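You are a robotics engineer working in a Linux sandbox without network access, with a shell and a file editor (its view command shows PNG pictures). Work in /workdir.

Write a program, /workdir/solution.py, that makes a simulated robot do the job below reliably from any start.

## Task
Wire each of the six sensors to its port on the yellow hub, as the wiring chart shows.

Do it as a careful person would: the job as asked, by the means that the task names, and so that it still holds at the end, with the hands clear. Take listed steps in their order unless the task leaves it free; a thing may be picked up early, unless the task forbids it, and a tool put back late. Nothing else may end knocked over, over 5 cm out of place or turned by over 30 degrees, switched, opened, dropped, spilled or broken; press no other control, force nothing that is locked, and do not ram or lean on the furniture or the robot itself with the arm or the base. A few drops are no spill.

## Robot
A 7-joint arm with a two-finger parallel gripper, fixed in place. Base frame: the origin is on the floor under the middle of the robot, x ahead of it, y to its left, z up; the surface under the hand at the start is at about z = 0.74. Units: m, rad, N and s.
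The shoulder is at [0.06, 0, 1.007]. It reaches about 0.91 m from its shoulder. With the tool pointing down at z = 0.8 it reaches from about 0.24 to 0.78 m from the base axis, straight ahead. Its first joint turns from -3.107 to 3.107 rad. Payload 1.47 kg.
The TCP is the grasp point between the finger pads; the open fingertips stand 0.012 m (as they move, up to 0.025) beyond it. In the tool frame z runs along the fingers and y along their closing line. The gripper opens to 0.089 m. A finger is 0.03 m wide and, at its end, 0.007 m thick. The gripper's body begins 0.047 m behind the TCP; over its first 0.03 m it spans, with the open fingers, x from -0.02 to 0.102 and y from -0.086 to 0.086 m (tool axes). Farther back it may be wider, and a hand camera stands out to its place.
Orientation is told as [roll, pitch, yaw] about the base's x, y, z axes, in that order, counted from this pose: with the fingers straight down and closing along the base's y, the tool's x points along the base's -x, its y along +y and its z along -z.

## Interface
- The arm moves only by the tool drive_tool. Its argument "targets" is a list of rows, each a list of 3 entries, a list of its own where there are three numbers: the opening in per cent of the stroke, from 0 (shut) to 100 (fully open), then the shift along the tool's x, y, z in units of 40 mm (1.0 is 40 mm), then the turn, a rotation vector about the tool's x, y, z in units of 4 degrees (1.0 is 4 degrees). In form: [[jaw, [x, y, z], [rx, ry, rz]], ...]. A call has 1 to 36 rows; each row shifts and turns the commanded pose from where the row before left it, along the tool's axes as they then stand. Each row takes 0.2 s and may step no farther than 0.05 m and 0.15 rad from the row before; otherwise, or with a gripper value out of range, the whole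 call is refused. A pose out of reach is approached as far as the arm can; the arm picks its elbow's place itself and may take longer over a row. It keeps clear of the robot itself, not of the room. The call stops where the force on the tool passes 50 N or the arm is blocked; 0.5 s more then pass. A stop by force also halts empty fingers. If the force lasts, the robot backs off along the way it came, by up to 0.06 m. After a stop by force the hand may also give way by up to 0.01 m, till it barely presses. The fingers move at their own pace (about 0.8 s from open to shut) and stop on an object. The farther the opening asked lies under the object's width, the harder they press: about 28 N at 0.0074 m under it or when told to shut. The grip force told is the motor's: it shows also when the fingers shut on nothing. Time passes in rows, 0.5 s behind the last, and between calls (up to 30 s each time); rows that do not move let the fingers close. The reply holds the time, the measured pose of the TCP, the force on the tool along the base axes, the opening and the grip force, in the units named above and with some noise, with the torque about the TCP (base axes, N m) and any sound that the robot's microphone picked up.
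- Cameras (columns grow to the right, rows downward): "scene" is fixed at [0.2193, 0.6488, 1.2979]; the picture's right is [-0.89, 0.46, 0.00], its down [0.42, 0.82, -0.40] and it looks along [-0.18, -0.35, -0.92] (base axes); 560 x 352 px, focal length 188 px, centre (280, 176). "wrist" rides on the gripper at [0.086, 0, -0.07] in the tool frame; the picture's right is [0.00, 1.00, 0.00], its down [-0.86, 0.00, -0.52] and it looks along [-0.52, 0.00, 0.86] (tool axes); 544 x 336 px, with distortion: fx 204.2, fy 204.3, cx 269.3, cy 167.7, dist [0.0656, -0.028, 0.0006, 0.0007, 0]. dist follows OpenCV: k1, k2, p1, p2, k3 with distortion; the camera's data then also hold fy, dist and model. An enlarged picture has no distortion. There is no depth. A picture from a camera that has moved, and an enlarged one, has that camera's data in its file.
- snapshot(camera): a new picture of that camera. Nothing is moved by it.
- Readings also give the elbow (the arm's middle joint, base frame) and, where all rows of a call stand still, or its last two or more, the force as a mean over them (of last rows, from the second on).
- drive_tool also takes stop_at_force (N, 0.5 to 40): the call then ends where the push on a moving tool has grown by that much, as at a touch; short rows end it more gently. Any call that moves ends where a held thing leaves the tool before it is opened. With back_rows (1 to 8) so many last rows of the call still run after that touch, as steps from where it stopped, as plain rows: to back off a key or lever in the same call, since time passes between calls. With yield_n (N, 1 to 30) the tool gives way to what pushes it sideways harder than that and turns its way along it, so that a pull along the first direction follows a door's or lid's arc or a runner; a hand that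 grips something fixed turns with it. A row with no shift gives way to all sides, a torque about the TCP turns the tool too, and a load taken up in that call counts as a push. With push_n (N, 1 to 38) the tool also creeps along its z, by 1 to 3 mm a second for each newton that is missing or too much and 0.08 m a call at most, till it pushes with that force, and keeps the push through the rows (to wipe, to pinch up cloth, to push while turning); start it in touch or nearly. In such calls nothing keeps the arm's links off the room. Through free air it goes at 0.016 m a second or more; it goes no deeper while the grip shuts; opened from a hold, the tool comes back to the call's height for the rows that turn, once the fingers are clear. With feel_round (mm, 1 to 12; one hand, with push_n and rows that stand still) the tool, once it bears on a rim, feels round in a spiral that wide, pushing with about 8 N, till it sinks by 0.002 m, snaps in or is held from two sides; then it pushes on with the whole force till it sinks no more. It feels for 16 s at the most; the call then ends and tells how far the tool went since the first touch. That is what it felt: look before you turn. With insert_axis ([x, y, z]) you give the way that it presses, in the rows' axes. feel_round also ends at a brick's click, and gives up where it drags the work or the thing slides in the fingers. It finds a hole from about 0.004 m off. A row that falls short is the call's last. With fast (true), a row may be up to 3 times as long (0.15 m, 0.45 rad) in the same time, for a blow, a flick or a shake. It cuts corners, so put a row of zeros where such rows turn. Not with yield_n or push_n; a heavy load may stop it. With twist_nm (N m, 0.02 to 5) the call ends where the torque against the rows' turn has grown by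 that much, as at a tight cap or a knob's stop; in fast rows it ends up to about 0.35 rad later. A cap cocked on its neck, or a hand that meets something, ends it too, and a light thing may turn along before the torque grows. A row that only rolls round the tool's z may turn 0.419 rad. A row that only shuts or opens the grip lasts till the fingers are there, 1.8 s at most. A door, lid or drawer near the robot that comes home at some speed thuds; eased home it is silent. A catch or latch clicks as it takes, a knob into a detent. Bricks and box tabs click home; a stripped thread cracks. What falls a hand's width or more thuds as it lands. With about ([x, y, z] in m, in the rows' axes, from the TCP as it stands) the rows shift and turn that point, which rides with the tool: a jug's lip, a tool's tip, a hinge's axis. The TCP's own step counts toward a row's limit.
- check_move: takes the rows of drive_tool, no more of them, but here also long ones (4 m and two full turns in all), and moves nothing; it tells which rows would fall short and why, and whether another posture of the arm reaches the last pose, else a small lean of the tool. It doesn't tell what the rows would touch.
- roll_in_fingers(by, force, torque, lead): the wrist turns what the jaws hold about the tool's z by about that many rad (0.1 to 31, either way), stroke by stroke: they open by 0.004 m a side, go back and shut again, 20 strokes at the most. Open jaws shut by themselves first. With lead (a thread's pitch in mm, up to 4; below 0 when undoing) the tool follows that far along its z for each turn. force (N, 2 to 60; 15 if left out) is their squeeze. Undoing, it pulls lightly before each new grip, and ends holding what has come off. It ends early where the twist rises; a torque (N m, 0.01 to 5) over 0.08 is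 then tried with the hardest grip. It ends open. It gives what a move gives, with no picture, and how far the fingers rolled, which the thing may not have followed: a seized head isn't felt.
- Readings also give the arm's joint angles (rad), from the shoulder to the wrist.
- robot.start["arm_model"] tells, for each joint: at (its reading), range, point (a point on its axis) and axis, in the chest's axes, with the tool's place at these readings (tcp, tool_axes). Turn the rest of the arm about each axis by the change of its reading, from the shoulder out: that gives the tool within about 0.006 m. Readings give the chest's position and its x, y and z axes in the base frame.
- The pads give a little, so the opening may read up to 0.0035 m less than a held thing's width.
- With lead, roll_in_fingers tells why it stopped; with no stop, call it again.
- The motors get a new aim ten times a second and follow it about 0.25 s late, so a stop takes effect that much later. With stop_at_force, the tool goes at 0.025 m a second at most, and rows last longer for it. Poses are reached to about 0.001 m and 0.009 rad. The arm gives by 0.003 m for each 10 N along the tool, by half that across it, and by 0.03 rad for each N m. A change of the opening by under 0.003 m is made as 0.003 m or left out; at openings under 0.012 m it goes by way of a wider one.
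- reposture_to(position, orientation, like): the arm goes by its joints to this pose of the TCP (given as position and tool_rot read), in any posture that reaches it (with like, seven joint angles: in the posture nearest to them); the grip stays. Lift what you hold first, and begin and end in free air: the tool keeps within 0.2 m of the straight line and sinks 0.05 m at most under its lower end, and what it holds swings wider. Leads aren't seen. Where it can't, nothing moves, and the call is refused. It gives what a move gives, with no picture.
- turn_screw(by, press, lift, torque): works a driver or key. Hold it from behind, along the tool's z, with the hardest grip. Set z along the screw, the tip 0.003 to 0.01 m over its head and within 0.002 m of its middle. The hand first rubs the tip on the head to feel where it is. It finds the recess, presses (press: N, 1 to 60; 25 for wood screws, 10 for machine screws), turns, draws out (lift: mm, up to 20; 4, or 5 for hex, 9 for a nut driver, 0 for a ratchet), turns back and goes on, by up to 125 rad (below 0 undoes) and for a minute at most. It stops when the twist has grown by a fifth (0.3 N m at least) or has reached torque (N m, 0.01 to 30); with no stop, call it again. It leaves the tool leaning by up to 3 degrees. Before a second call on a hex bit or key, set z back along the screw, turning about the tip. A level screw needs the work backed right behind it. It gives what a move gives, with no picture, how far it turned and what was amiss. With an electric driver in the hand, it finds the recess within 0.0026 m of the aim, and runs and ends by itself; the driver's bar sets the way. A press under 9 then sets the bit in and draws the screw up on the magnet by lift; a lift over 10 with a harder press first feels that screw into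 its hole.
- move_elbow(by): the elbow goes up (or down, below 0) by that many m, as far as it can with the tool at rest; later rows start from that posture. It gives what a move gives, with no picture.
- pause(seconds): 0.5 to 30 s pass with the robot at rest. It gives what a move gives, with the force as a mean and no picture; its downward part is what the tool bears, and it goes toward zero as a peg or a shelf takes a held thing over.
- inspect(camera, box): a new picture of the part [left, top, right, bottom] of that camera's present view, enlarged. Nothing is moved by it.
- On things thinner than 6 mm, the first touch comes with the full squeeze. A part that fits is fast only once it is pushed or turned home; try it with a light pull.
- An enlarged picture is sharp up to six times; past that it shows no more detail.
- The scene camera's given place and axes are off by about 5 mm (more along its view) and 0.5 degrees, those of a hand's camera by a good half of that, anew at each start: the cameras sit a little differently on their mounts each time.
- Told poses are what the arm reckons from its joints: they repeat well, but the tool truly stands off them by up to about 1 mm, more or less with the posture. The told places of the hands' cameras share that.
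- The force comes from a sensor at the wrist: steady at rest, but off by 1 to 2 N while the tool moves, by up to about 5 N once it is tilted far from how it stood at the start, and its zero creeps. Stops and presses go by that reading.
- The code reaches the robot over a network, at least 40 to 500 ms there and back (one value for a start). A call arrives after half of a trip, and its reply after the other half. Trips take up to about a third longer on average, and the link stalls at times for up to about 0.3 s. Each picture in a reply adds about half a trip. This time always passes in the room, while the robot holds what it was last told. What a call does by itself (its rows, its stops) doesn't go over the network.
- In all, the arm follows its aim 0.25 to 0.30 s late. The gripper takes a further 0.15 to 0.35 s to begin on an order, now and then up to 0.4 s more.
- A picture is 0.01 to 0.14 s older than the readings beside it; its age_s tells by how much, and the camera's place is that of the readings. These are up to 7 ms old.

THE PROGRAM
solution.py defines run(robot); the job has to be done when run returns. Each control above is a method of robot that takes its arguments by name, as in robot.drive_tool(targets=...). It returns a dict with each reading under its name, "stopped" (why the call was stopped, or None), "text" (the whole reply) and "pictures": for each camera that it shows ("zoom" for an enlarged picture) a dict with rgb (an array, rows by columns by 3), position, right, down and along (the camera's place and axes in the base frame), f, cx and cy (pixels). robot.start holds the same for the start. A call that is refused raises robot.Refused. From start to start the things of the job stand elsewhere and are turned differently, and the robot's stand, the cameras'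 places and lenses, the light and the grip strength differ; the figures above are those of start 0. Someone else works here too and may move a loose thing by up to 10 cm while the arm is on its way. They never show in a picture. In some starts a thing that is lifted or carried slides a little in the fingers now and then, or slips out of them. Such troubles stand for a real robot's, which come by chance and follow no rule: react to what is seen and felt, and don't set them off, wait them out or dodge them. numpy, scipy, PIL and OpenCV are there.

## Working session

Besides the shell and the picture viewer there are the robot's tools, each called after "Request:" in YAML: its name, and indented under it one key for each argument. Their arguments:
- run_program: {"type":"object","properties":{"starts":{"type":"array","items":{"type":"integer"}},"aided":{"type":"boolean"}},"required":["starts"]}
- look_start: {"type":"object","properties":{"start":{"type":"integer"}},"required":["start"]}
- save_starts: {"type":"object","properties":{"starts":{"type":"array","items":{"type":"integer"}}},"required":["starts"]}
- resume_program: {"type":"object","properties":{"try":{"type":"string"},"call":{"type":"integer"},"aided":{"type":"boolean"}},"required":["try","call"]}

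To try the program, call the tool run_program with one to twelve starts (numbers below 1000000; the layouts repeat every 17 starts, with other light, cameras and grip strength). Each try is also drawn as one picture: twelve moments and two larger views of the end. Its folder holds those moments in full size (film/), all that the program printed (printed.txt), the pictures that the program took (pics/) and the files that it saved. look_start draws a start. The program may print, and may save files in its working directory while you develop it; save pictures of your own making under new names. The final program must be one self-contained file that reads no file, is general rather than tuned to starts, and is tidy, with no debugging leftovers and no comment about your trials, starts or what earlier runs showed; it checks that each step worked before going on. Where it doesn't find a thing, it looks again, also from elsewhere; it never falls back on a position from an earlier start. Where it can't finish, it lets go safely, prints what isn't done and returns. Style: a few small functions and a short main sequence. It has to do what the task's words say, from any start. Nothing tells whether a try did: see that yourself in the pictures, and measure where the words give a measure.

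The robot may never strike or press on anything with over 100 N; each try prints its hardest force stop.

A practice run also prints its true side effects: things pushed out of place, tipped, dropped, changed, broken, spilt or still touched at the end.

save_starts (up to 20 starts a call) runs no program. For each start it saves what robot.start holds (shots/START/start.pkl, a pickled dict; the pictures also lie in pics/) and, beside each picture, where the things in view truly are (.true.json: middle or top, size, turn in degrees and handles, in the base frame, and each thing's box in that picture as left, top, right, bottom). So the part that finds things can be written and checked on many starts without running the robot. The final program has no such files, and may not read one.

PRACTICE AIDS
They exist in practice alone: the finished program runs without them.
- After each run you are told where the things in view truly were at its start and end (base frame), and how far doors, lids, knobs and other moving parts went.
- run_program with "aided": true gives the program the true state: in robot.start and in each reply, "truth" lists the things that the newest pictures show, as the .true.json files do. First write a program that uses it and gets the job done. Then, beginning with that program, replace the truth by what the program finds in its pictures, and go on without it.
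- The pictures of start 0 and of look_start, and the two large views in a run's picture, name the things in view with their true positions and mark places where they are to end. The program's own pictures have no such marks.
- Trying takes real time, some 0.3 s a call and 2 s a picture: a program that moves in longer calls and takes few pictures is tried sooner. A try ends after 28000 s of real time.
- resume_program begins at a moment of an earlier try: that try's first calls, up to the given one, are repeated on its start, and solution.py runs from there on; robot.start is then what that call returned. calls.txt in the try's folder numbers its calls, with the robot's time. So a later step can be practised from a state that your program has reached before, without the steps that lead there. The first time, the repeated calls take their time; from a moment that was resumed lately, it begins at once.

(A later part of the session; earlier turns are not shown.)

```bash
cd /workdir; wc -l src/*.py dev/main.py dev/util.py; cat dev/build.sh; cat dev/cfg.py; cat src/l_job.py
```

```text
   107 src/a_core.py
    74 src/b_model.py
   166 src/c_arm.py
   198 src/d_view.py
   258 src/e_plug.py
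    97 src/f_edge.py
   177 src/g_cord.py
   356 src/h_plan.py
    68 src/i_chart.py
    87 src/j_bench.py
   204 src/k_act.py
   285 src/l_job.py
    89 dev/main.py
    70 dev/util.py
  2236 total
#!/bin/bash
cd /workdir; cat src/[a-y]_*.py "$@" > solution.py; python3 -m py_compile solution.py && wc -l solution.py
STEPS=22;PICS=1;RESUME=[]


# ---------------------------------------------------------------- the steps of the job

TAIL = CORD_LENGTH + 0.035


def seat(bench, lead, socket, home):
    if not home:
        raise Setback("the plug did not click in")
    bench.seated[socket], bench.colours[socket] = plug_over(socket, 0, HOME), lead.colour


def plug_in(bench, scene, lead, grasp, socket, partner):
    """Take a plug and put it into a socket; gives the places where its lead should then lie."""
    if stands_in(grasp.plug, socket):
        return seat(bench, lead, socket, push_home(bench.arm, socket))
    arm, balls = bench.arm, scene.without(lead, bench.seated.get(partner)).obstacles(SOCKETS[socket], 1)
    anchor = cord_root(bench.seated[partner]) if partner in bench.seated else None
    held = take(bench, scene, lead, grasp)
    wall = best_wall(arm, balls, held, socket, anchor)
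    first = plug_over(socket, 0, 0) @ held.inverse() if wall is None else roll_path(held, wall)[0][0]
    here, over, places = arm.pose, upright(first.p, 0.15, first.R), [SOCKETS[socket], SOCKETS[partner]]
    if anchor is None:
        spot = landing_spot(balls, [first.p, plug_over(socket, 0, HOME).p], partner)
        lift_free(arm, lead.cord[-1 if grasp.plug is lead.plugs[0] else 0], TAIL, over.R)
        bench.rest = arm.within_reach(upright([LANE, spot[1] - 0.2 * np.sign(spot[1])], 0.028, over.R))
        land(arm, spot, TAIL, over)
        places.append(spot)
    else:
        poses = [here.moved(-0.03 * here.R[:, 2]), upright(here.p, 0.15, here.R), over]
        carry(arm, *tethered(poses, anchor, max(TETHER - 0.015, norm(here.p - anchor) - 0.02)))
    if wall is not None:
        held = roll_upright(arm, measure_held(bench, held), wall)
    heading = best_heading(arm, balls, held, socket, partner)
    above = plug_over(socket, heading, 0.055) @ held.inverse()
    carry(arm, *tethered([arm.pose.moved(EZ * max(0, above.p[2] - arm.pose.p[2])), above], anchor, TETHER))
    seat(bench, lead, socket, push_in(bench, held, socket, heading))
    return np.array(places)


def lay_plug(bench, scene, lead, grasp):
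    """Take a loose lead by a plug and lay it flat on the free table."""
    arm, far_end = bench.arm, lead.cord[-1 if grasp.plug is lead.plugs[0] else 0]
    start, finish = best_lane(scene.without(lead).obstacles(np.zeros(3), 1), TAIL, far_end)
    goal = laid_flat(take(bench, scene, lead, grasp), finish, start - finish)
    lift_free(arm, far_end, TAIL, goal.R)
    bench.rest = goal
    land(arm, start, TAIL, goal.moved(0.01 * EZ))
    arm.move(goal, stop_at_force=3)
    let_go(bench)


def straighten(bench, scene, lead, grasp, socket, partner):
    """Pull a half wired lead straight by its loose plug, and lay that flat; gives the places where it should then lie."""
    arm, anchor = bench.arm, bench.seated[partner].p
    finish = drawn_end(scene.without(lead).obstacles(anchor, 1), anchor, lead.cord[-1], SOCKETS[socket])
    way = unit((finish - anchor) * [1, 1, 0])
    held = take(bench, scene, lead, grasp)
    goal = laid_flat(held, finish, turn(EZ * arm.free_turn(unwinding(lead, -way), finish)) @ grasp.plug.R[:, 0])
    here, height = arm.pose, max(arm.pose.p[2] + 0.02, 0.06 if lead.cord[-1, 0] < -0.07 else 0.15)
    poses = [here.moved(-0.02 * here.R[:, 2]), upright(here.p, height, here.R), upright(here.p, height, goal.R)]
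    carry(arm, *tethered(poses, anchor, max(0.24, norm(here.p - anchor) - 0.02)))
    bench.rest = goal.moved(-0.1 * way)
    carry(arm, upright(bench.rest.p, height, goal.R), bench.rest.moved(0.012 * EZ))
    arm.move(goal.moved(6 * MM * EZ + 0.025 * way), step=3 * MM, stop_at_force=4)
    PROBE(arm, anchor)
    arm.move(goal.moved(way * ((arm.pose.p - goal.p) @ way - 0.012)), stop_at_force=4)
    let_go(bench)
    return np.array([anchor, SOCKETS[socket], finish])


def lay_out(bench, scene, lead, grasp):
    """Pinch a loose lead's cord and lay it flat on the free table."""
    arm, lengths = bench.arm, np.array([grasp.index, len(lead.cord) - 1 - grasp.index]) * CORD_STEP
    end, tail = lengths.argmax(), lengths.max() + 0.035
    start, finish = best_lane(scene.without(lead).obstacles(np.zeros(3), 1), tail, lead.cord[-end])
    trailing = np.sign((lead.cord[grasp.index + 4 * end - 2] - lead.cord[grasp.index]) @ grasp.hand.R[:, 0])
    goal = Pose(finish + 0.047 * EZ, axes_from(-EZ, trailing * (start - finish)))
    take(bench, scene, lead, grasp)
    lift_free(arm, lead.cord[-end], tail, goal.R)
    bench.rest = arm.within_reach(goal)
    land(arm, start, tail, goal)
    let_go(bench)


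def bring_over(bench, scene, lead, grasp, socket, partner):
    """Pinch the cord of a half wired lead and lay its loose end on the free table; gives the places where it should then lie."""
    arm, anchor = bench.arm, bench.seated[partner].p
    tether, tail = grasp.index * CORD_STEP - 0.015, (len(lead.cord) - grasp.index) * CORD_STEP + 0.03
    finish = drawn_end(scene.without(lead).obstacles(anchor, 1), anchor, lead.cord[-1] * [0, 1, 0], SOCKETS[socket])
    trailing = np.sign((lead.cord[grasp.index + 2] - lead.cord[grasp.index]) @ grasp.hand.R[:, 0])
    spot = np.array([-0.21, anchor[1] + 0.6 * (finish[1] - anchor[1]), 0.047])
    goal = tethered([Pose(spot, axes_from(-EZ, trailing * (spot - anchor)))], anchor, tether)[0]
    take(bench, scene, lead, grasp)
    lift_free(arm, lead.cord[-1], tail, goal.R, anchor, tether)
    bench.rest = goal
    land(arm, finish, tail, goal, anchor, tether)
    let_go(bench)
    return np.array([anchor, SOCKETS[socket], goal.p, finish])


def pull_aside(bench, scene, lead, grasp):
    """Draw a wired lead's cord off the sockets, to the robot's side."""
    arm = bench.arm
    take(bench, scene, lead, grasp)
    here = arm.pose
    arm.move(*arm.route(upright(here.p, max(here.p[2], 0.125), here.R), upright([-0.09, here.p[1]], 0.11, here.R)), stop_at_force=4)
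    let_go(bench)


# ---------------------------------------------------------------- choosing the next step

class Step:
    """An action that begins with a grasp on a lead, and what it costs."""

    def __init__(self, action, lead, grasp, *sockets):
        self.action, self.lead, self.grasp, self.sockets = action, lead, grasp, sockets
        self.cost = grasp.cost


def cheapest(steps):
    return min(steps, key=lambda step: step.cost, default=Step(None, None, NO_GRASP))


def lead_balls(lead):
    return Scene([], lead.plugs, [lead]).obstacles(np.zeros(3), 1)


def cover(scene, lead):
    """How many other leads lie on a lead."""
    own, count = lead_balls(lead), 0
    for other in scene.leads:
        balls = lead_balls(other)
        i, j = np.nonzero(cdist(own[:, :2], balls[:, :2]) < own[:, 3:4] + balls[:, 3] + MM)
        count += other is not lead and (balls[j, 2] > own[i, 2]).any()
    return count


def on_socket(balls, socket):
    return ((norm(balls[:, :2] - SOCKETS[socket, :2]) < balls[:, 3] + 7.5 * MM) & (balls[:, 2] < TOP + 0.05)).any()


def in_the_way(balls, pair):
    """How much some balls lie on a pair of sockets, or where the lead between them is to run."""
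    low, high = np.sort(SOCKETS[list(pair), 1])
    between = (balls[:, 0] < 0.01) & (balls[:, 1] > low - 0.03) & (balls[:, 1] < high + 0.03)
    return 0.3 * between.sum() + 10 * any(on_socket(balls, socket) for socket in pair)


def mistrust(bench, lead, places, action):
    """A cost for each of some places on a lead, by how often an action has begun there, and on that lead at all."""
    tried = np.reshape([place for name, colour, place in bench.tried if (name, colour) == (action.__name__, lead.colour)], (-1, 3))
    return (cdist(np.reshape(places, (-1, 3)), tried) < 0.025).sum(1) + 0.25 * len(tried)


def is_loose(bench, lead):
    return not any(plug in bench.seated.values() for plug in lead.plugs)


def by_plug(bench, scene, lead, plug, action, *sockets):
    """The step that does an action with the grasp on a plug that suits it."""
    site = Site(scene, lead, plug, None if action is plug_in else unwinding(lead) if action is straighten else 0.0)
    step = Step(action, lead, plug_grasp(bench.arm, site, plug), *sockets)
    under_fittings = box_distance(plug_balls(plug)[:, :3], FITTINGS[:2]).min() < 6 * MM
    near_boot = lead.clarity[norm(lead.cord - plug(BOOT_END)) < 0.03].mean()
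    step.cost += mistrust(bench, lead, plug.p, action)[0] + 1.5 * under_fittings
    step.cost += 3 * max(0, 0.4 - near_boot) + 1.5 * max(0, site.hook - 1.5) * (action is plug_in)
    return step


def laying_out(bench, scene, lead):
    """The best step that takes a loose lead to the free table, by a plug or by its cord."""
    steps = [by_plug(bench, scene, lead, plug, lay_plug) for plug in lead.plugs]
    for step in steps:
        step.cost += 2
    if cheapest(steps).cost > 2.8:
        from_end = np.minimum(np.arange(len(lead.cord)), np.arange(len(lead.cord))[::-1])
        wish = 2.8 + 0.03 * np.abs(from_end - 12) + mistrust(bench, lead, lead.cord, lay_out)
        steps.append(Step(lay_out, lead, cord_grasp(bench.arm, scene, lead, wish)))
    return cheapest(steps)


def bringing_over(bench, scene, lead, socket, partner):
    index = np.arange(len(lead.cord))
    wish = np.where(index < 20, np.inf, 2.5 + 0.002 * (index - 52) ** 2) + mistrust(bench, lead, lead.cord, bring_over)
    return Step(bring_over, lead, cord_grasp(bench.arm, scene, lead, wish), socket, partner)


def clearing(bench, scene, step):
    """The step itself, or one that frees its socket if another lead lies on it."""
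    for lead in scene.leads if step.action is plug_in else ():
        if lead is not step.lead and on_socket(lead_balls(lead), step.sockets[0]):
            if is_loose(bench, lead):
                return laying_out(bench, scene, lead)
            wish = 30 * norm(lead.cord - SOCKETS[step.sockets[0]]) + mistrust(bench, lead, lead.cord, pull_aside)
            return Step(pull_aside, lead, cord_grasp(bench.arm, scene, lead, wish))
    return step


def finish_lead(bench, scene, socket, partner):
    """The best step for the loose end of the lead that is in the partner socket."""
    lead = next((lead for lead in scene.leads if bench.seated[partner] in lead.plugs), None)
    if lead is None:
        return cheapest([])
    lead.begin_at(bench.seated[partner])
    steps = []
    if len(lead.plugs) == 2:
        steps = [by_plug(bench, scene, lead, lead.plugs[1], action, socket, partner) for action in (plug_in, straighten)]
        steps[1].cost += 1.5
    if cheapest(steps).cost > 2.5:
        steps.append(bringing_over(bench, scene, lead, socket, partner))
        steps[-1].cost += 2 * (len(steps) > 1 and lead.cord[-1, 0] < -0.1)
    return cheapest(steps)


def begin_lead(bench, scene, pairs):
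    """The best step for the loose lead that is best taken next."""
    loose, options = [lead for lead in scene.leads if pairs and is_loose(bench, lead)], []
    for lead in loose:
        others = np.vstack([lead_balls(other) for other in loose if other is not lead] + [np.zeros((0, 5))])
        costs = [in_the_way(others, pair) + 4 * (norm(np.subtract(*SOCKETS[list(pair)])) < 0.15) + 5 * abs(SOCKETS[pair[0], 1])
                 for pair in pairs]
        on_board = min(3.0, 0.2 * (lead.cord[:, 0] < 0.015).sum())
        doubt = 3 * (len(lead.plugs) < 2) + 4 * max(0, 0.5 - lead.clarity.mean())
        options.append((min(costs) + 2 * cover(scene, lead) + doubt - on_board, lead, pairs[np.argmin(costs)]))
    best = cheapest([])
    for cost, lead, (sensor, port) in sorted(options, key=lambda option: option[0]):
        if cost < best.cost - 0.5:
            step = cheapest([by_plug(bench, scene, lead, plug, plug_in, port, sensor) for plug in lead.plugs])
            if step.cost > 2:
                step = cheapest([step, laying_out(bench, scene, lead)])
            step.cost += cost
            best = cheapest([best, step])
    return best


def choose_step(bench, scene):
    halves = [(a, b) for pair in bench.wiring for a, b in (pair, pair[::-1]) if b in bench.seated and a not in bench.seated]
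    step = cheapest([finish_lead(bench, scene, *half) for half in halves])
    if step.cost == np.inf and (not halves or len(scene.views) == 2 * len(STANDPOINTS)):
        step = begin_lead(bench, scene, [pair for pair in bench.wiring if not set(pair) & set(bench.seated)])
    freeing = clearing(bench, scene, step)
    return freeing if freeing.cost < 6 else step


def next_step(bench, scene):
    """Do what brings the job on; gives the places to look at afterwards, or None for the whole bench."""
    step = choose_step(bench, scene)
    if step.cost == np.inf:
        raise Setback("nothing is seen that can be taken")
    grasp = step.grasp
    bench.tried.append((step.action.__name__, step.lead.colour, step.lead.cord[grasp.index] if grasp.plug is None else grasp.plug.p))
    places = step.action(bench, scene, step.lead, grasp, *step.sockets)
    if step.action is plug_in:
        bench.tried.pop()
    return places if sum(socket in bench.seated for socket in step.sockets) == 1 else None


def check_home(bench, sockets):
    """Press on the plugs in some sockets, striking each off the list, and forget those that are not home."""
    while sockets:
        socket = sockets.pop()
        if not push_home(bench.arm, socket):
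            del bench.seated[socket]


def wire_up(bench, views):
    """Step by step, till touch and a last look show all plugs home."""
    unchecked = []
    for _ in range(60):
        scene = bench.scene_in(views)
        if len(bench.seated) == len(SOCKETS) and not unchecked:
            return
        try:
            if len(bench.seated) < len(SOCKETS):
                unchecked = sorted(range(len(SOCKETS)), key=lambda socket: SOCKETS[socket, 1])
                interest = next_step(bench, scene)
            else:
                interest = check_home(bench, unchecked)
        except Setback as setback:
            print("Looking again:", setback)
            put_down(bench)
            interest = None
        views = bench.look_round(interest)
```

```bash
cd /workdir; cat src/k_act.py
```

```text
# ---------------------------------------------------------------- taking hold

def close_looks(bench, hover, target):
    """Two views of a target, the second from the pose above the grasp."""
    arm, views = bench.arm, []
    asides = [hover.moved(side * 0.05 * hover.R[:, 1] + 0.02 * EZ) for side in (1, -1)]
    asides = [pose for pose in asides if arm.reaches(pose)]
    for pose in sorted(asides, key=lambda pose: -pose.p[0])[:1] + [hover]:
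        if not arm.travel(pose, 0 if views else CLEAR):
            raise Setback("the hand was stopped on its way")
        views.append(bench.eyes.look_at(target, 3))
    return views


def cord_shift(bench, views, lead, index):
    """How far a piece of cord lies from where it was traced."""
    piece = lead.cord[max(0, index - 3):index + 4]
    frame = axes_from(piece[-1] - piece[0], EZ)
    steps = np.linspace(-1, 1, 31) * np.interp(piece[:, 2].mean(), [0.03, 0.12], [6 * MM, 18 * MM])
    shifts = grid(steps, steps, [0]) @ frame.T
    field = CordField(views, stack([solid_depth(view, ()) for view in views]), bench.white, lead.colour, piece[:, 2].mean())
    merit = field((shifts[:, None] + piece).reshape(-1, 3)).reshape(len(shifts), -1).mean(1)
    if merit.max() < 0.1:
        raise Setback("the cord is not where it was")
    good = merit > merit.max() - 0.1
    return shifts[good][norm(shifts[good]).argmin()]


def colour_fits(bench, views, plug):
    """How well each colour suits the cord at a plug's boot."""
    solid = stack([solid_depth(view, [plug]) for view in views])
    return [boot_fit(CordField(views, solid, bench.white, colour, plug.p[2]), plug) for colour in range(len(COLOURS))]


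def go_down(arm, hand, to_table):
    """Go along the fingers to a pose, and on from there till they touch if it is one on the table."""
    idle = arm.force[2]
    if not arm.move(hand.moved(-0.05 * hand.R[:, 2]), hand, stop_at_force=6) and hand.local(arm.pose.p)[2] < -5 * MM:
        raise Setback("the fingers met something")
    for _ in range(5):
        if arm.force[2] - idle > 2.5 or arm.pose.p[2] < hand.p[2] + (-3.5 if to_table else 0.7) * MM:
            break
        arm.shift(hand.R[:, 2] * MM)


def take(bench, scene, lead, grasp):
    """Look closely, go down and close on a cord, or on a plug and draw that free; gives its pose in the hand."""
    arm, hand = bench.arm, grasp.hand
    arm.jaw = grasp.opening
    target = lead.cord[grasp.index] if grasp.plug is None else grasp.plug([0, 0, -0.008])
    views = close_looks(bench, hand.moved(-0.06 * hand.R[:, 2]), target)
    if grasp.plug is None:
        shift = cord_shift(bench, views, lead, grasp.index)
        thing, hand = Pose(target + shift, hand.R), hand.moved(shift)
    else:
        thing = refine_plug(grasp.plug, views, [p for p in scene.plugs if p is not grasp.plug])[0]
        if orange_share(thing, views) < 0.55 or norm(thing.p - grasp.plug.p) > 6 * MM:
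            raise Setback("the plug is not where it was")
        fits = colour_fits(bench, views, thing)
        if max(fits) > max(1.0, fits[lead.colour] + 0.6):
            raise Setback("the plug is on another lead")
        yaw = turn_vector(thing.R @ grasp.plug.R.T) @ hand.R[:, 2]
        hand = hand.turned(hand.R[:, 2] * yaw, grasp.plug.p).moved(thing.p - grasp.plug.p)
    go_down(arm, hand.moved(EZ * max(0, 0.4 * MM - lowest_point(hand, grasp.opening))), lowest_point(grasp.hand, grasp.opening) < 4 * MM)
    arm.grip(0)
    bench.rest = arm.pose
    if abs(arm.opening - grasp.width) > 2.5 * MM:
        raise Setback("the fingers did not close on the thing")
    held = arm.pose.inverse() @ thing
    if grasp.plug is not None:
        arm.shift(0.02 * EZ, step=4 * MM, stop_at_force=25)
    return held


def let_go(bench):
    arm, bench.rest = bench.arm, None
    arm.grip(arm.opening + 10 * MM)
    arm.shift(-0.06 * arm.pose.R[:, 2])


# ---------------------------------------------------------------- carrying

def carry(arm, *goals, insist=False):
    """Move what is held through some poses, stopping if its cord pulls; to insist is to try for the last pose once more."""
    width = arm.opening
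    done = arm.move(*arm.route(*goals), stop_at_force=7) or (insist and arm.move(*arm.route(goals[-1]), stop_at_force=7))
    if arm.opening < 0.6 * width:
        raise Setback("the thing slipped out")
    if not done:
        raise Setback("the cord caught")


def tethered(poses, anchor, tether):
    """Poses drawn in to where a cord from an anchor, if there is one, lets the hand go."""
    if anchor is None:
        return poses
    return [pose.moved(unit(anchor - pose.p) * max(0, norm(anchor - pose.p) - tether)) for pose in poses]


def lift_free(arm, end, tail, R, anchor=None, tether=0.0):
    """Lift what is held till the tail of its cord, which ends at a place, hangs free."""
    here = arm.pose
    poses = [upright(here.p, min(0.15, tail + 0.05), here.R), upright([min(end[0], 0.1), end[1]], tail + 0.11, R)]
    carry(arm, here.moved(-0.03 * here.R[:, 2]), *map(arm.within_reach, tethered(poses, anchor, tether)), insist=anchor is None)


def land(arm, spot, tail, goal, anchor=None, tether=0.0):
    """Set the end of the hanging tail down at a spot, and pay the cord out on the way to a goal."""
    middle = upright(spot + 0.6 * (goal.p - spot), max(0.6 * tail, goal.p[2]), goal.R)
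    poses = tethered([upright(spot, tail + 0.11, goal.R), upright(spot, 0.78 * tail, goal.R), middle, goal], anchor, tether)
    carry(arm, *map(arm.within_reach, poses))


def put_down(bench):
    """After a setback: set down what is held at its place of rest, and take the hand clear."""
    arm, rest = bench.arm, bench.rest
    if rest is not None and arm.opening > 1.5 * MM:
        if norm(arm.pose.p - rest.p) > 5 * MM:
            height = min(0.12, max(arm.pose.p[2], rest.p[2] + 0.04) + 0.5 * norm((arm.pose.p - rest.p)[:2]))
            arm.travel(rest.moved(EZ * 0.045), height, stop_at_force=10)
            arm.shift(-0.043 * EZ, stop_at_force=3)
        let_go(bench)
    elif arm.pose.p[2] < CLEAR - 0.05:
        arm.grip(max(arm.jaw, 12 * MM))
        arm.shift(-0.05 * arm.pose.R[:, 2])
    bench.rest = None


# ---------------------------------------------------------------- putting a plug in

def roll_upright(arm, held, wall):
    """Roll the held plug in the fingers till its pin points down; gives its new pose in the hand."""
    hands, plugs = roll_path(held, wall)
    away = wall.R[:, 0]
    carry(arm, hands[0].moved(6 * MM * away + 0.04 * EZ), hands[0].moved(6 * MM * away))
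    turned = arm.move(*hands, stop_at_force=14)
    held = arm.pose.inverse() @ plugs[-1]
    arm.shift(5 * MM * away + 0.01 * EZ)
    if not turned or arm.opening < BOOT_WIDTH - 1.5 * MM:
        raise Setback("the plug did not turn")
    return held


def measure_held(bench, held):
    """The pose of the held plug in the hand, from a close view."""
    hand = bench.arm.pose
    plug, found = fit_held(hand @ held, bench.eyes.look_at((hand @ held)([0, 0, -0.015]), 4))
    if found < 0.42 or bench.arm.opening < BOOT_WIDTH - 1.5 * MM:
        raise Setback("the plug is not well in the hand")
    return hand.inverse() @ plug


def line_up(bench, held, socket, heading):
    """Bring the held plug's pin just over a socket; gives the plug's pose in the hand."""
    for gap in (15 * MM, 4 * MM, 4 * MM, 4 * MM):
        if angle_between(held.R[:, 2], -EZ) > 0.65:
            raise Setback("the plug has turned in the fingers")
        carry(bench.arm, plug_over(socket, heading, gap) @ held.inverse())
        before, held = held, measure_held(bench, held)
        if norm(before(PIN_TIP) - held(PIN_TIP)) < MM and gap < 5 * MM:
            break
    return held


def press(arm, ready, most):
    """Press straight down from a pose, harder and harder, and ease off again; gives whether it clicked and how far it went."""
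    arm.move(ready)
    idle, depths, clicked = arm.force[2], [0.0], False
    while not clicked and arm.force[2] - idle < most and len(depths) < 12 and depths[-1] < 0.015:
        arm.move(ready.moved(-EZ * (depths[-1] + 5 * MM)), step=2.5 * MM)
        depths.append(ready.p[2] - arm.pose.p[2])
        clicked = "snap" in arm.reply["text"]
        if arm.force[2] - idle > 10 and depths[-1] < min(6 * MM, depths[-2] + 0.8 * MM):
            break
    arm.shift(EZ * max(0, arm.force[2] - idle) * 0.5 * MM)
    return clicked, depths[-1]


def push_home(arm, socket):
    """Press with the shut fingers on the cap of a plug that stands in a socket; True if it is then home."""
    ready = Pose(plug_over(socket, 0, HOME)(CAP) + (TIP_Z + 12 * MM) * EZ, turn(EZ * np.pi) @ DOWN)
    arm.travel(ready.moved(0.06 * EZ), CLEAR)
    arm.grip(0)
    if arm.opening > 1.5 * MM or not arm.move(ready, stop_at_force=6):
        raise Setback("the fingers met something")
    clicked, depth = press(arm, ready, 28)
    arm.move(ready.moved(0.06 * EZ))
    return clicked or abs(depth - 12 * MM) < 1.8 * MM


def push_in(bench, held, socket, heading):
    """Push the held plug into a socket and let go; True if it is home."""
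    arm = bench.arm
    for _ in range(3):
        held = line_up(bench, held, socket, heading)
        ready = plug_over(socket, heading, 3 * MM) @ held.inverse()
        clicked, depth = press(arm, ready, 21)
        if clicked or (depth > 6 * MM and stands_in(arm.pose @ measure_held(bench, held), socket)):
            let_go(bench)
            return clicked or push_home(arm, socket)
        carry(arm, ready.moved(0.01 * EZ))
    raise Setback("the plug did not find the socket")
```

```bash
cd /workdir; cat src/h_plan.py
```

```text
# ---------------------------------------------------------------- choosing grasps

PLUG_BALLS = np.array([[0, 0, 1, 7], [0, 0, -6, 7], [0, 0, -13, 7], [0, 0, -20, 7], [0, 0, -28, 3], [0, 0, -32.5, 3],
                       [9, 0, 0, 4.5], [13, 0, 0, 4.5], [17, 0, 0, 4]]) * MM
ROOM = np.vstack([BLOCKS, FITTINGS, TABLE - [0, 0, 4 * MM], FURNITURE])
BOOT_HOLD = PAD_HALF + 8.1 * MM


def plug_balls(plug):
    return np.c_[plug(PLUG_BALLS[:, :3]), PLUG_BALLS[:, 3]]


def box_outline(boxes):
    """Points on the edges and faces of boxes, closer together on small ones."""
    points = []
    for low, high in boxes:
        counts = np.clip(np.ceil((high - low) / (16 * MM)).astype(int) + 1, 2, 4)
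        cells = grid(*[np.linspace(0, 1, count) for count in counts])
        points.append(low + cells[((cells == 0) | (cells == 1)).sum(1) >= 2] * (high - low))
    return np.vstack(points)


def room_clearance(places, turns, opening):
    """How far the hand stays from the fixed things at each of some poses."""
    points = (places[:, None] + box_outline(hand_boxes(opening)) @ turns.transpose(0, 2, 1)).astype(np.float32)
    near = [box for box in ROOM if (box[0] < points.max((0, 1)) + 0.01).all() and (box[1] > points.min((0, 1)) - 0.01).all()]
    return box_distance(points, np.array(near, np.float32)).min(1)


def touched(places, turns, boxes, balls):
    """For each pose of the hand and each ball, how much the ball is in the way of some boxes on the hand (0 to 1)."""
    local = ((balls[None, :, :3] - places[:, None]) @ turns).astype(np.float32)
    return np.clip((balls[:, 3] + 1.5 * MM - box_distance(local, boxes.astype(np.float32))) / (3 * MM), 0, 1)


class Scene:
    """The plugs and leads that a round of views shows."""

    def __init__(self, views, plugs, leads):
        self.views, self.plugs, self.leads = views, plugs, leads

    def without(self, lead, kept=None):
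        """The scene as it is once a lead has been taken up, but for one plug that may be kept."""
        plugs = [plug for plug in self.plugs if plug is kept or plug not in lead.plugs]
        return Scene(self.views, plugs, [other for other in self.leads if other is not lead])

    def obstacles(self, near, reach, without=None, skipped=()):
        """Balls for the plugs and cords round a place, with a weight that tells how bad it is to touch each."""
        balls = [np.c_[plug_balls(plug), np.full(len(PLUG_BALLS), 2.0)] for plug in self.plugs if plug is not without]
        for lead in self.leads:
            sure = lead.sure > 0.1
            sure[list(skipped) if lead is without else []] = False
            balls.append(np.c_[lead.cord[sure], np.tile([CORD_RADIUS, 0.35], (sure.sum(), 1))])
        balls = np.vstack(balls + [np.zeros((0, 5))])
        return balls[norm(balls[:, :3] - near) < reach]


class Grasp:
    """A pose and an opening from which the fingers close on a plug, or on the cord at one of its points."""

    def __init__(self, cost, hand, opening, width, plug=None, index=None):
        self.cost, self.hand, self.opening, self.width, self.plug, self.index = cost, hand, opening, width, plug, index


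NO_GRASP = Grasp(np.inf, None, 0, 0)


def best_hand(arm, hands, costs, opening, balls, foreign, sweep):
    """The cheapest of some poses of the hand that is in reach and free, with its cost.

    With a sweep, which is how far the hand is to turn afterwards, it may take hold either way round."""
    if not hands:
        return np.inf, None
    if sweep is not None:
        hands = hands + [Pose(hand.p, hand.R * [-1, -1, 1]) for hand in hands]
    places, turns = np.array([hand.p for hand in hands]), np.array([hand.R for hand in hands])
    if sweep is not None:
        rolls = wrap(arm.bearing_of(places) - bearing(turns[:, :, 0]))
        costs = np.tile(costs, 2) + 0.03 * np.abs(rolls) + np.clip(np.abs(rolls - sweep) - 2.6, 0, 1.5)
    lean = np.arccos(np.clip(-turns[:, 2, 2], -1, 1))
    costs = np.where(lean < 0.8, costs + 1.2 * lean ** 2, np.inf)
    free = np.isfinite(costs)
    if free.any():
        costs[free] = np.where(room_clearance(places[free], turns[free], opening) > 1.5 * MM, costs[free], np.inf)
    free = np.nonzero(np.isfinite(costs))[0]
    jaws = np.array([[[-PAD_HALF, -opening / 2, -45 * MM], [PAD_HALF, opening / 2, TIP_Z]]])
    costs[free] += touched(places[free], turns[free], hand_boxes(opening), balls) @ balls[:, 4]
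    costs[free] += touched(places[free], turns[free], jaws, foreign) @ foreign[:, 4]
    for k in np.argsort(costs)[:len(free)]:
        if costs[k] < 6 and arm.reaches(hands[k], hands[k].moved(-0.06 * hands[k].R[:, 2])):
            return costs[k], hands[k]
    return np.inf, None


def hand_on(thing, roll, pitch, held_at):
    """The hand turned against a thing from the straight hold, so that the thing's origin is at a place in the tool frame."""
    R = thing.R @ turn(EX * roll) @ DOWN @ turn(EY * pitch)
    return Pose(thing.p - R @ held_at, R)


def lowest_point(hand, opening):
    return hand.p[2] + (finger_boxes(opening) * hand.R[2]).min(1).sum(1).min()


def stood(hand, opening, floor, cord):
    """The hand drawn back along its fingers till these stand neither in the floor nor in a piece of cord."""
    x, y, z = np.abs(hand.local(cord)).T
    under = (x < PAD_HALF + MM) & (np.abs(y - opening / 2 - 3.5 * MM) < 5 * MM)
    back = max((floor - lowest_point(hand, opening)) / max(-hand.R[2, 2], 0.5), (TIP_Z + MM - z[under]).max(initial=0))
    return hand.moved(-back * hand.R[:, 2])


def depth_of(hand, point):
    """How far a point lies behind the fingertips, in mm."""
    return (TIP_Z - hand.local(point)[2]) / MM


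class Site:
    """What lies round a plug: its floor, its own cord by the boot, the obstacles, and those that must not come between the jaws.

    The sweep is None for a plug that is to be put in; one that is only to be moved may have its cord pressed flat."""

    def __init__(self, scene, lead, plug, sweep):
        bottom = plug(PLUG_SKIN)[:, 2].min()
        self.floor = max(bottom, -2 * MM) if bottom < 2 * MM else 0.0
        cord = lead.cord[:11] if plug is lead.plugs[0] else lead.cord[:-12:-1]
        low = self.floor + CORD_RADIUS
        self.sweep, self.cord = sweep, np.clip(cord, [-1, -1, low], [1, 1, 1 if sweep is None else low])
        self.hook = angle_between(plug.R[:, 0], cord[10] - cord[6])
        self.balls = scene.obstacles(plug.p, 0.17, plug)
        own = cdist(self.balls[:, :3], cord).min(1) < 0.1 * MM
        self.balls[own, 4] = 0.08
        self.foreign = self.balls[~own]

    def best_hand(self, arm, hands, costs, opening):
        return best_hand(arm, hands, np.array(costs), opening, self.balls, self.foreign, self.sweep)


def boot_grasp(arm, site, plug, opening):
    from_above, level = np.arctan2(-plug.R[2, 1], plug.R[2, 2]), np.arcsin(plug.R[2, 0])
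    hands, costs, pitches = [], [], np.r_[np.linspace(-0.45, 0.45, 7), level - [0.04, 0.12, 0.2]]
    for lean, pitch, depth in grid([0, -0.15, 0.15, -0.35, 0.35, -0.6, 0.6], pitches[np.abs(pitches) < 0.55], [8, 5.5, 4]):
        roll = wrap(from_above + lean)
        if abs(roll) < 1.95:
            hand = hand_on(plug, roll, pitch, [BOOT_HOLD, 0, TIP_Z - (depth - 12 * np.sin(pitch)) * MM])
            hands.append(stood(hand, opening, site.floor, site.cord))
            shallow = max(0, 6.5 - depth_of(hands[-1], plug(EX * 12 * MM)))
            costs.append(0.3 + 1.2 * pitch ** 2 + 0.03 * shallow ** 3 + 0.03 * shallow + max(0, abs(roll) - 1.6))
    return Grasp(*site.best_hand(arm, hands, costs, opening), opening, BOOT_WIDTH, plug)


def body_grasp(arm, site, plug, opening):
    choices = grid([0, -0.25, 0.25], np.linspace(-0.45, 0.45, 7), [0, 8, -8], [12, 6]) if plug.R[2, 2] > 0.4 else np.zeros((0, 4))
    hands = [stood(hand_on(plug, roll, pitch, [x * MM, 0, TIP_Z - depth * MM]), opening, site.floor, site.cord)
             for roll, pitch, x, depth in choices]
    shallow = np.array([12 - depth_of(hand, plug.p) for hand in hands])
    costs = choices[:, :3] ** 2 @ [8, 2, 0.003] + 0.002 * shallow ** 3
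    return Grasp(*site.best_hand(arm, hands, costs, opening), opening, BODY_WIDTH, plug)


def side_grasp(arm, site, plug, opening):
    """A grasp across the body of a lying plug, good for laying it elsewhere."""
    hands, costs = [], []
    for roll, along, depth in grid([0, -0.3, 0.3], [-24, -18, -10], [7, 4, 11]) if abs(plug.R[2, 2]) < 0.85 else ():
        spot = Pose(plug(EZ * along * MM), axes_from(EZ, plug.R[:, 2]))
        hand = stood(hand_on(spot, roll, 0, EZ * (TIP_Z - depth * MM)), opening, site.floor, site.cord)
        axis = hand.local(plug(np.outer(np.arange(-26, 6), EZ) * MM))
        gripped = ((np.abs(axis[:, 0]) < PAD_HALF) & (axis[:, 2] < TIP_Z - 2.5 * MM)).sum()
        if gripped > 8 and box_distance(hand.local(plug(PLUG_BALLS[6:, :3])), finger_boxes(BODY_WIDTH)).min() > 4.5 * MM:
            hands.append(hand)
            crossed = (np.abs(hand.local(site.cord)[:, :2]) < [PAD_HALF + 3 * MM, 7 * MM]).all(1).any()
            costs.append(0.05 * max(0, 18 - gripped) + 0.3 * (depth_of(hand, spot.p) < 5) + 2 * crossed)
    return Grasp(*site.best_hand(arm, hands, costs, opening), opening, BODY_WIDTH, plug)


def plug_grasp(arm, site, plug):
    """The best grasp on a plug. To be put in, it is taken by its body if it stands, else by its boot."""
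    kinds = [(boot_grasp, 22, 0), (boot_grasp, 15, 0.25), (boot_grasp, 32, 0.15), (body_grasp, 28, 0), (body_grasp, 21, 0.3)]
    if site.sweep is not None:
        kinds = [(side_grasp, 26, 0), (side_grasp, 20, 0.3)] + kinds
    best = NO_GRASP
    for kind, opening, extra in kinds:
        if best.cost > extra + 0.3:
            grasp = kind(arm, site, plug, opening * MM)
            grasp.cost = extra + grasp.cost * (1 if site.sweep is None or kind is side_grasp else 0.5)
            best = min(best, grasp, key=lambda g: g.cost)
    return best


def cord_grasp(arm, scene, lead, wish):
    """The best pinch on a cord; wish gives a cost for each of its points."""
    best, opening = NO_GRASP, 16 * MM
    wish = wish + 3 * np.clip(0.5 - lead.sure, 0, 1) + 0.3 * np.clip(6 - box_distance(lead.cord, SOLIDS) / MM, 0, 4)
    wish = wish + 8 * np.maximum(lead.cord[:, 2] - 0.08, 0)
    for k in sorted(range(4, len(lead.cord) - 4, 2), key=lambda k: wish[k]):
        along, place = unit(lead.cord[k + 2] - lead.cord[k - 2]), np.maximum(lead.cord[k], [-1, -1, CORD_RADIUS])
        if wish[k] + 0.2 > best.cost or abs(along[2]) > 0.75 or lead.sure[k] < 0.25:
            continue
        hands, costs = [], []
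        for roll, pitch, depth in grid([0, -0.3, 0.3], [0, -0.3, 0.3, -0.6, 0.6], [7, 4, 2] + [14] * int(place[2] > 0.07)):
            spot = Pose(place, axes_from(EZ, along))
            hand = hand_on(spot, roll, pitch, [-np.sign(pitch) * 11 * MM * (depth < 5), 0, TIP_Z - depth * MM])
            hands.append(stood(hand, opening, 0, lead.cord[:0]))
            depth = depth_of(hands[-1], place)
            costs.append(wish[k] + along[2] ** 2 + 0.06 * max(0, 5 - depth) ** 2 - 0.01 * depth if depth > 1 else np.inf)
        balls = scene.obstacles(place, 0.17)
        foreign = scene.obstacles(place, 0.06, lead, range(max(0, k - 5), min(len(lead.cord), k + 6)))
        grasp = Grasp(*best_hand(arm, hands, np.array(costs), opening, balls, foreign, 0), opening, 2 * CORD_RADIUS, index=k)
        best = min(best, grasp, key=lambda g: g.cost)
    return best


# ---------------------------------------------------------------- choosing places

# Points on the top edges of the board's walls, with x pointing away from the wall.
WALLS = ([Pose([20 * MM, y * MM, TOP], np.eye(3)) for y in np.r_[-100:101:20, (SENSORS[:, 1:2] / MM + [-14, 14]).ravel()]]
         + [Pose([-50 * MM, y * MM, TOP], turn(EZ * np.pi)) for y in range(-100, 101, 20)]
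         + [Pose([-12 * MM, side * 302 * MM, TOP], turn(EZ * side * np.pi / 2)) for side in (1, -1)])
PIN_BALL, PIN_RADIUS = 32.5 * MM, 2.7 * MM
TETHER = 0.265
DRAWN = 0.36
LANE = -0.165


def cord_root(plug):
    """Where the cord has left a plug's boot and is free to bend."""
    return plug([35 * MM, 0, 0])


def stretch(plug, anchor):
    """How much of the tether it takes to join a plug to an anchor."""
    way = anchor - cord_root(plug)
    return norm(way) + 8 * MM * angle_between(plug.R[:, 0], way)


def brushed(plugs, balls):
    """How much each ball is in the way of a plug that goes through some poses (0 to 1)."""
    own = np.vstack([plug_balls(plug) for plug in plugs])
    gaps = cdist(balls[:, :3], own[:, :3]) - own[:, 3] - balls[:, 3:4]
    return np.clip((1.5 * MM - gaps.min(1)) / (3 * MM), 0, 1)


def path_cost(hands, plugs, opening, balls):
    """How bad it is to take the hand and the plug in it through some poses."""
    places, turns = np.array([hand.p for hand in hands]), np.array([hand.R for hand in hands])
    if room_clearance(places, turns, opening).min() < MM:
        return np.inf
    balls = balls[norm(balls[:, :3] - places[0]) < 0.2]
    return (touched(places, turns, hand_boxes(opening), balls).max(0) + 2 * brushed(plugs, balls)) @ balls[:, 4]


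def held_roll(held):
    """How far a held plug's pin is turned about the boot, away from along the fingers."""
    return np.arctan2(held.R[2, 1], -held.R[2, 2])


def roll_path(held, wall):
    """Poses of the hand and the plug that turn the pin down against a wall."""
    roll = held_roll(held)
    start = max(0.45, np.pi / 2 - abs(roll))

    def plug_at(rise, slope):
        depth = np.interp(rise, [0.45, 1.0], [11, 4.5]) * MM
        place = [PIN_RADIUS + PIN_BALL * np.cos(rise), 0, PIN_BALL * np.sin(rise) - depth]
        return wall @ Pose(place, axes_from([np.cos(slope), 0, np.sin(slope)], -np.sign(roll) * EY))

    rises, slopes = np.linspace(start, np.pi / 2, 9), np.linspace(start, np.pi / 2 - abs(roll), 9)
    return [plug_at(rise, slope) @ held.inverse() for rise, slope in zip(rises, slopes)], [plug_at(rise, rise) for rise in rises]


def best_wall(arm, balls, held, socket, anchor):
    """The freest piece of wall near a socket at which to turn the held plug; None if its pin points down already."""
    if abs(held_roll(held)) < 0.3:
        return None
    costs = []
    for wall in WALLS:
        hands, plugs = (poses[::2] for poses in roll_path(held, wall))
        above = [[pose.moved(EZ * rise) for pose in (poses[0], poses[-1]) for rise in (0.02, 0.04)] for poses in (hands, plugs)]
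        costs.append(6 * norm(wall.p - SOCKETS[socket]) + path_cost(hands + above[0], plugs + above[1], BOOT_WIDTH, balls))
        if anchor is not None:
            costs[-1] += 300 * max(0, max(stretch(plug, anchor) for plug in plugs) - TETHER + 0.02)
    for k in np.argsort(costs):
        if costs[k] < 15 and arm.reaches(*roll_path(held, WALLS[k])[0][::8]):
            return WALLS[k]
    raise Setback("there is no free wall to turn the plug at")


def plug_over(socket, heading, gap):
    """An upright plug with its pin's tip so far above a socket; at heading 0 its boot points at the robot."""
    return Pose(SOCKETS[socket] - PIN_TIP + gap * EZ, turn(EZ * (np.pi + heading)))


def stands_in(plug, socket):
    x, y, z = plug(PIN_TIP) - SOCKETS[socket]
    return np.hypot(x, y) < 4 * MM and z < -2 * MM and plug.R[2, 2] > 0.96


def best_heading(arm, balls, held, socket, partner):
    """The way for a plug's boot to point: to the robot's side, a little to the other end, and clear of the rest."""
    wish = np.sign(SOCKETS[socket, 1] - SOCKETS[partner, 1]) * (0.15 if socket < 6 else 0.45)
    wish *= norm(SOCKETS[socket] - SOCKETS[partner]) > 0.15
    headings, costs = wish + np.arange(-6, 7) * 0.15, []
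    for heading in headings:
        plugs = [plug_over(socket, heading, gap) for gap in (HOME, 5 * MM, 25 * MM)]
        hands = [plug @ held.inverse() for plug in plugs]
        costs.append(3 * (heading - wish) ** 2 + path_cost(hands, plugs, 18 * MM, balls) if arm.reaches(hands[0]) else np.inf)
    return headings[np.argmin(costs)]


def crowding(places, balls, reach):
    """How much lies within some reach of each place, seen from above."""
    return np.clip(1 - cdist(places[:, :2], balls[:, :2]) / reach, 0, 1) @ balls[:, 4]


def landing_spot(balls, stops, partner):
    """A free place on the robot's side for a loose plug, from which its cord just reaches some stops."""
    spots = grid(LANE + np.array([-0.03, -0.015, 0]), np.arange(-0.4, 0.41, 0.02), [0])
    slack = cdist(spots, stops).max(1) - 0.35
    costs = crowding(spots, balls, 0.08) + (slack / 0.03) ** 2 + 5 * norm(spots - SOCKETS[partner]) + 10 * np.abs(spots[:, 0] - LANE + 0.015)
    return spots[costs.argmin()]


def drawn_end(balls, anchor, loose, socket):
    """A free place on the robot's side at which a cord ends that is drawn out straight from its seated plug."""
    ends = anchor * [1, 1, 0] + [[x, side * np.sqrt(DRAWN ** 2 - x ** 2), 0] for x in (-0.16, -0.18, -0.2) for side in (1, -1)]
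    costs = sum(crowding(loose + (ends - loose) * share, balls, 0.06) for share in np.linspace(0.3, 1.1, 4))
    costs += 10 * norm(ends - loose) + 2 * norm(ends - socket) + 10 * np.abs(ends[:, 0] + 0.18)
    return ends[(costs + 100 * np.maximum(np.abs(ends[:, 1]) - 0.41, 0)).argmin()]


def unwinding(lead, *ways):
    """How far a lead's second plug has to turn, the way round that opens its cord, to point its boot along that and then some ways."""
    plug = lead.plugs[1]
    bearings = np.unwrap(bearing(np.vstack([plug.R[:, 0], lead.cord[::-1] - plug.p, *ways])))
    return bearings[-1] - bearings[0]


def laid_flat(held, place, way):
    """The pose of the hand that lays the held plug on the table at a place, as flat as may be, its boot pointing some way."""
    turns = [axes_from(side * np.cross(way, EZ), way * [1, 1, 0]) @ held.R.T for side in (1, -1)]
    lean, heading = split_tilt(min(turns, key=lambda R: R[2, 2]))
    hand = Pose(np.zeros(3), join_tilt(unit(lean) * min(norm(lean), 0.5), heading))
    lowest = hand(np.vstack([held(PLUG_SKIN), box_outline(finger_boxes(0.025))]))[:, 2].min()
    return hand.moved((place - hand(held.p)) * [1, 1, 0] + EZ * (MM - lowest))


def best_lane(balls, tail, near):
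    """Start and end of a free stretch of table on the robot's side along which to lay a cord's tail."""
    lanes = grid(LANE + np.array([-0.02, 0, 0.02]), np.arange(-0.42, 0.43, 0.03), [1, -1])
    starts = lanes * [1, 1, 0]
    ends = starts + np.outer(lanes[:, 2], EY) * 0.9 * tail
    costs = sum(crowding(starts + (ends - starts) * share, balls, 0.08) for share in np.linspace(0, 1, 5))
    costs += 2 * norm(starts - near) + 10 * np.abs(starts[:, 0] - LANE) + 100 * np.maximum(np.abs(ends[:, 1]) - 0.38, 0)
    return starts[costs.argmin()], ends[costs.argmin()]
```

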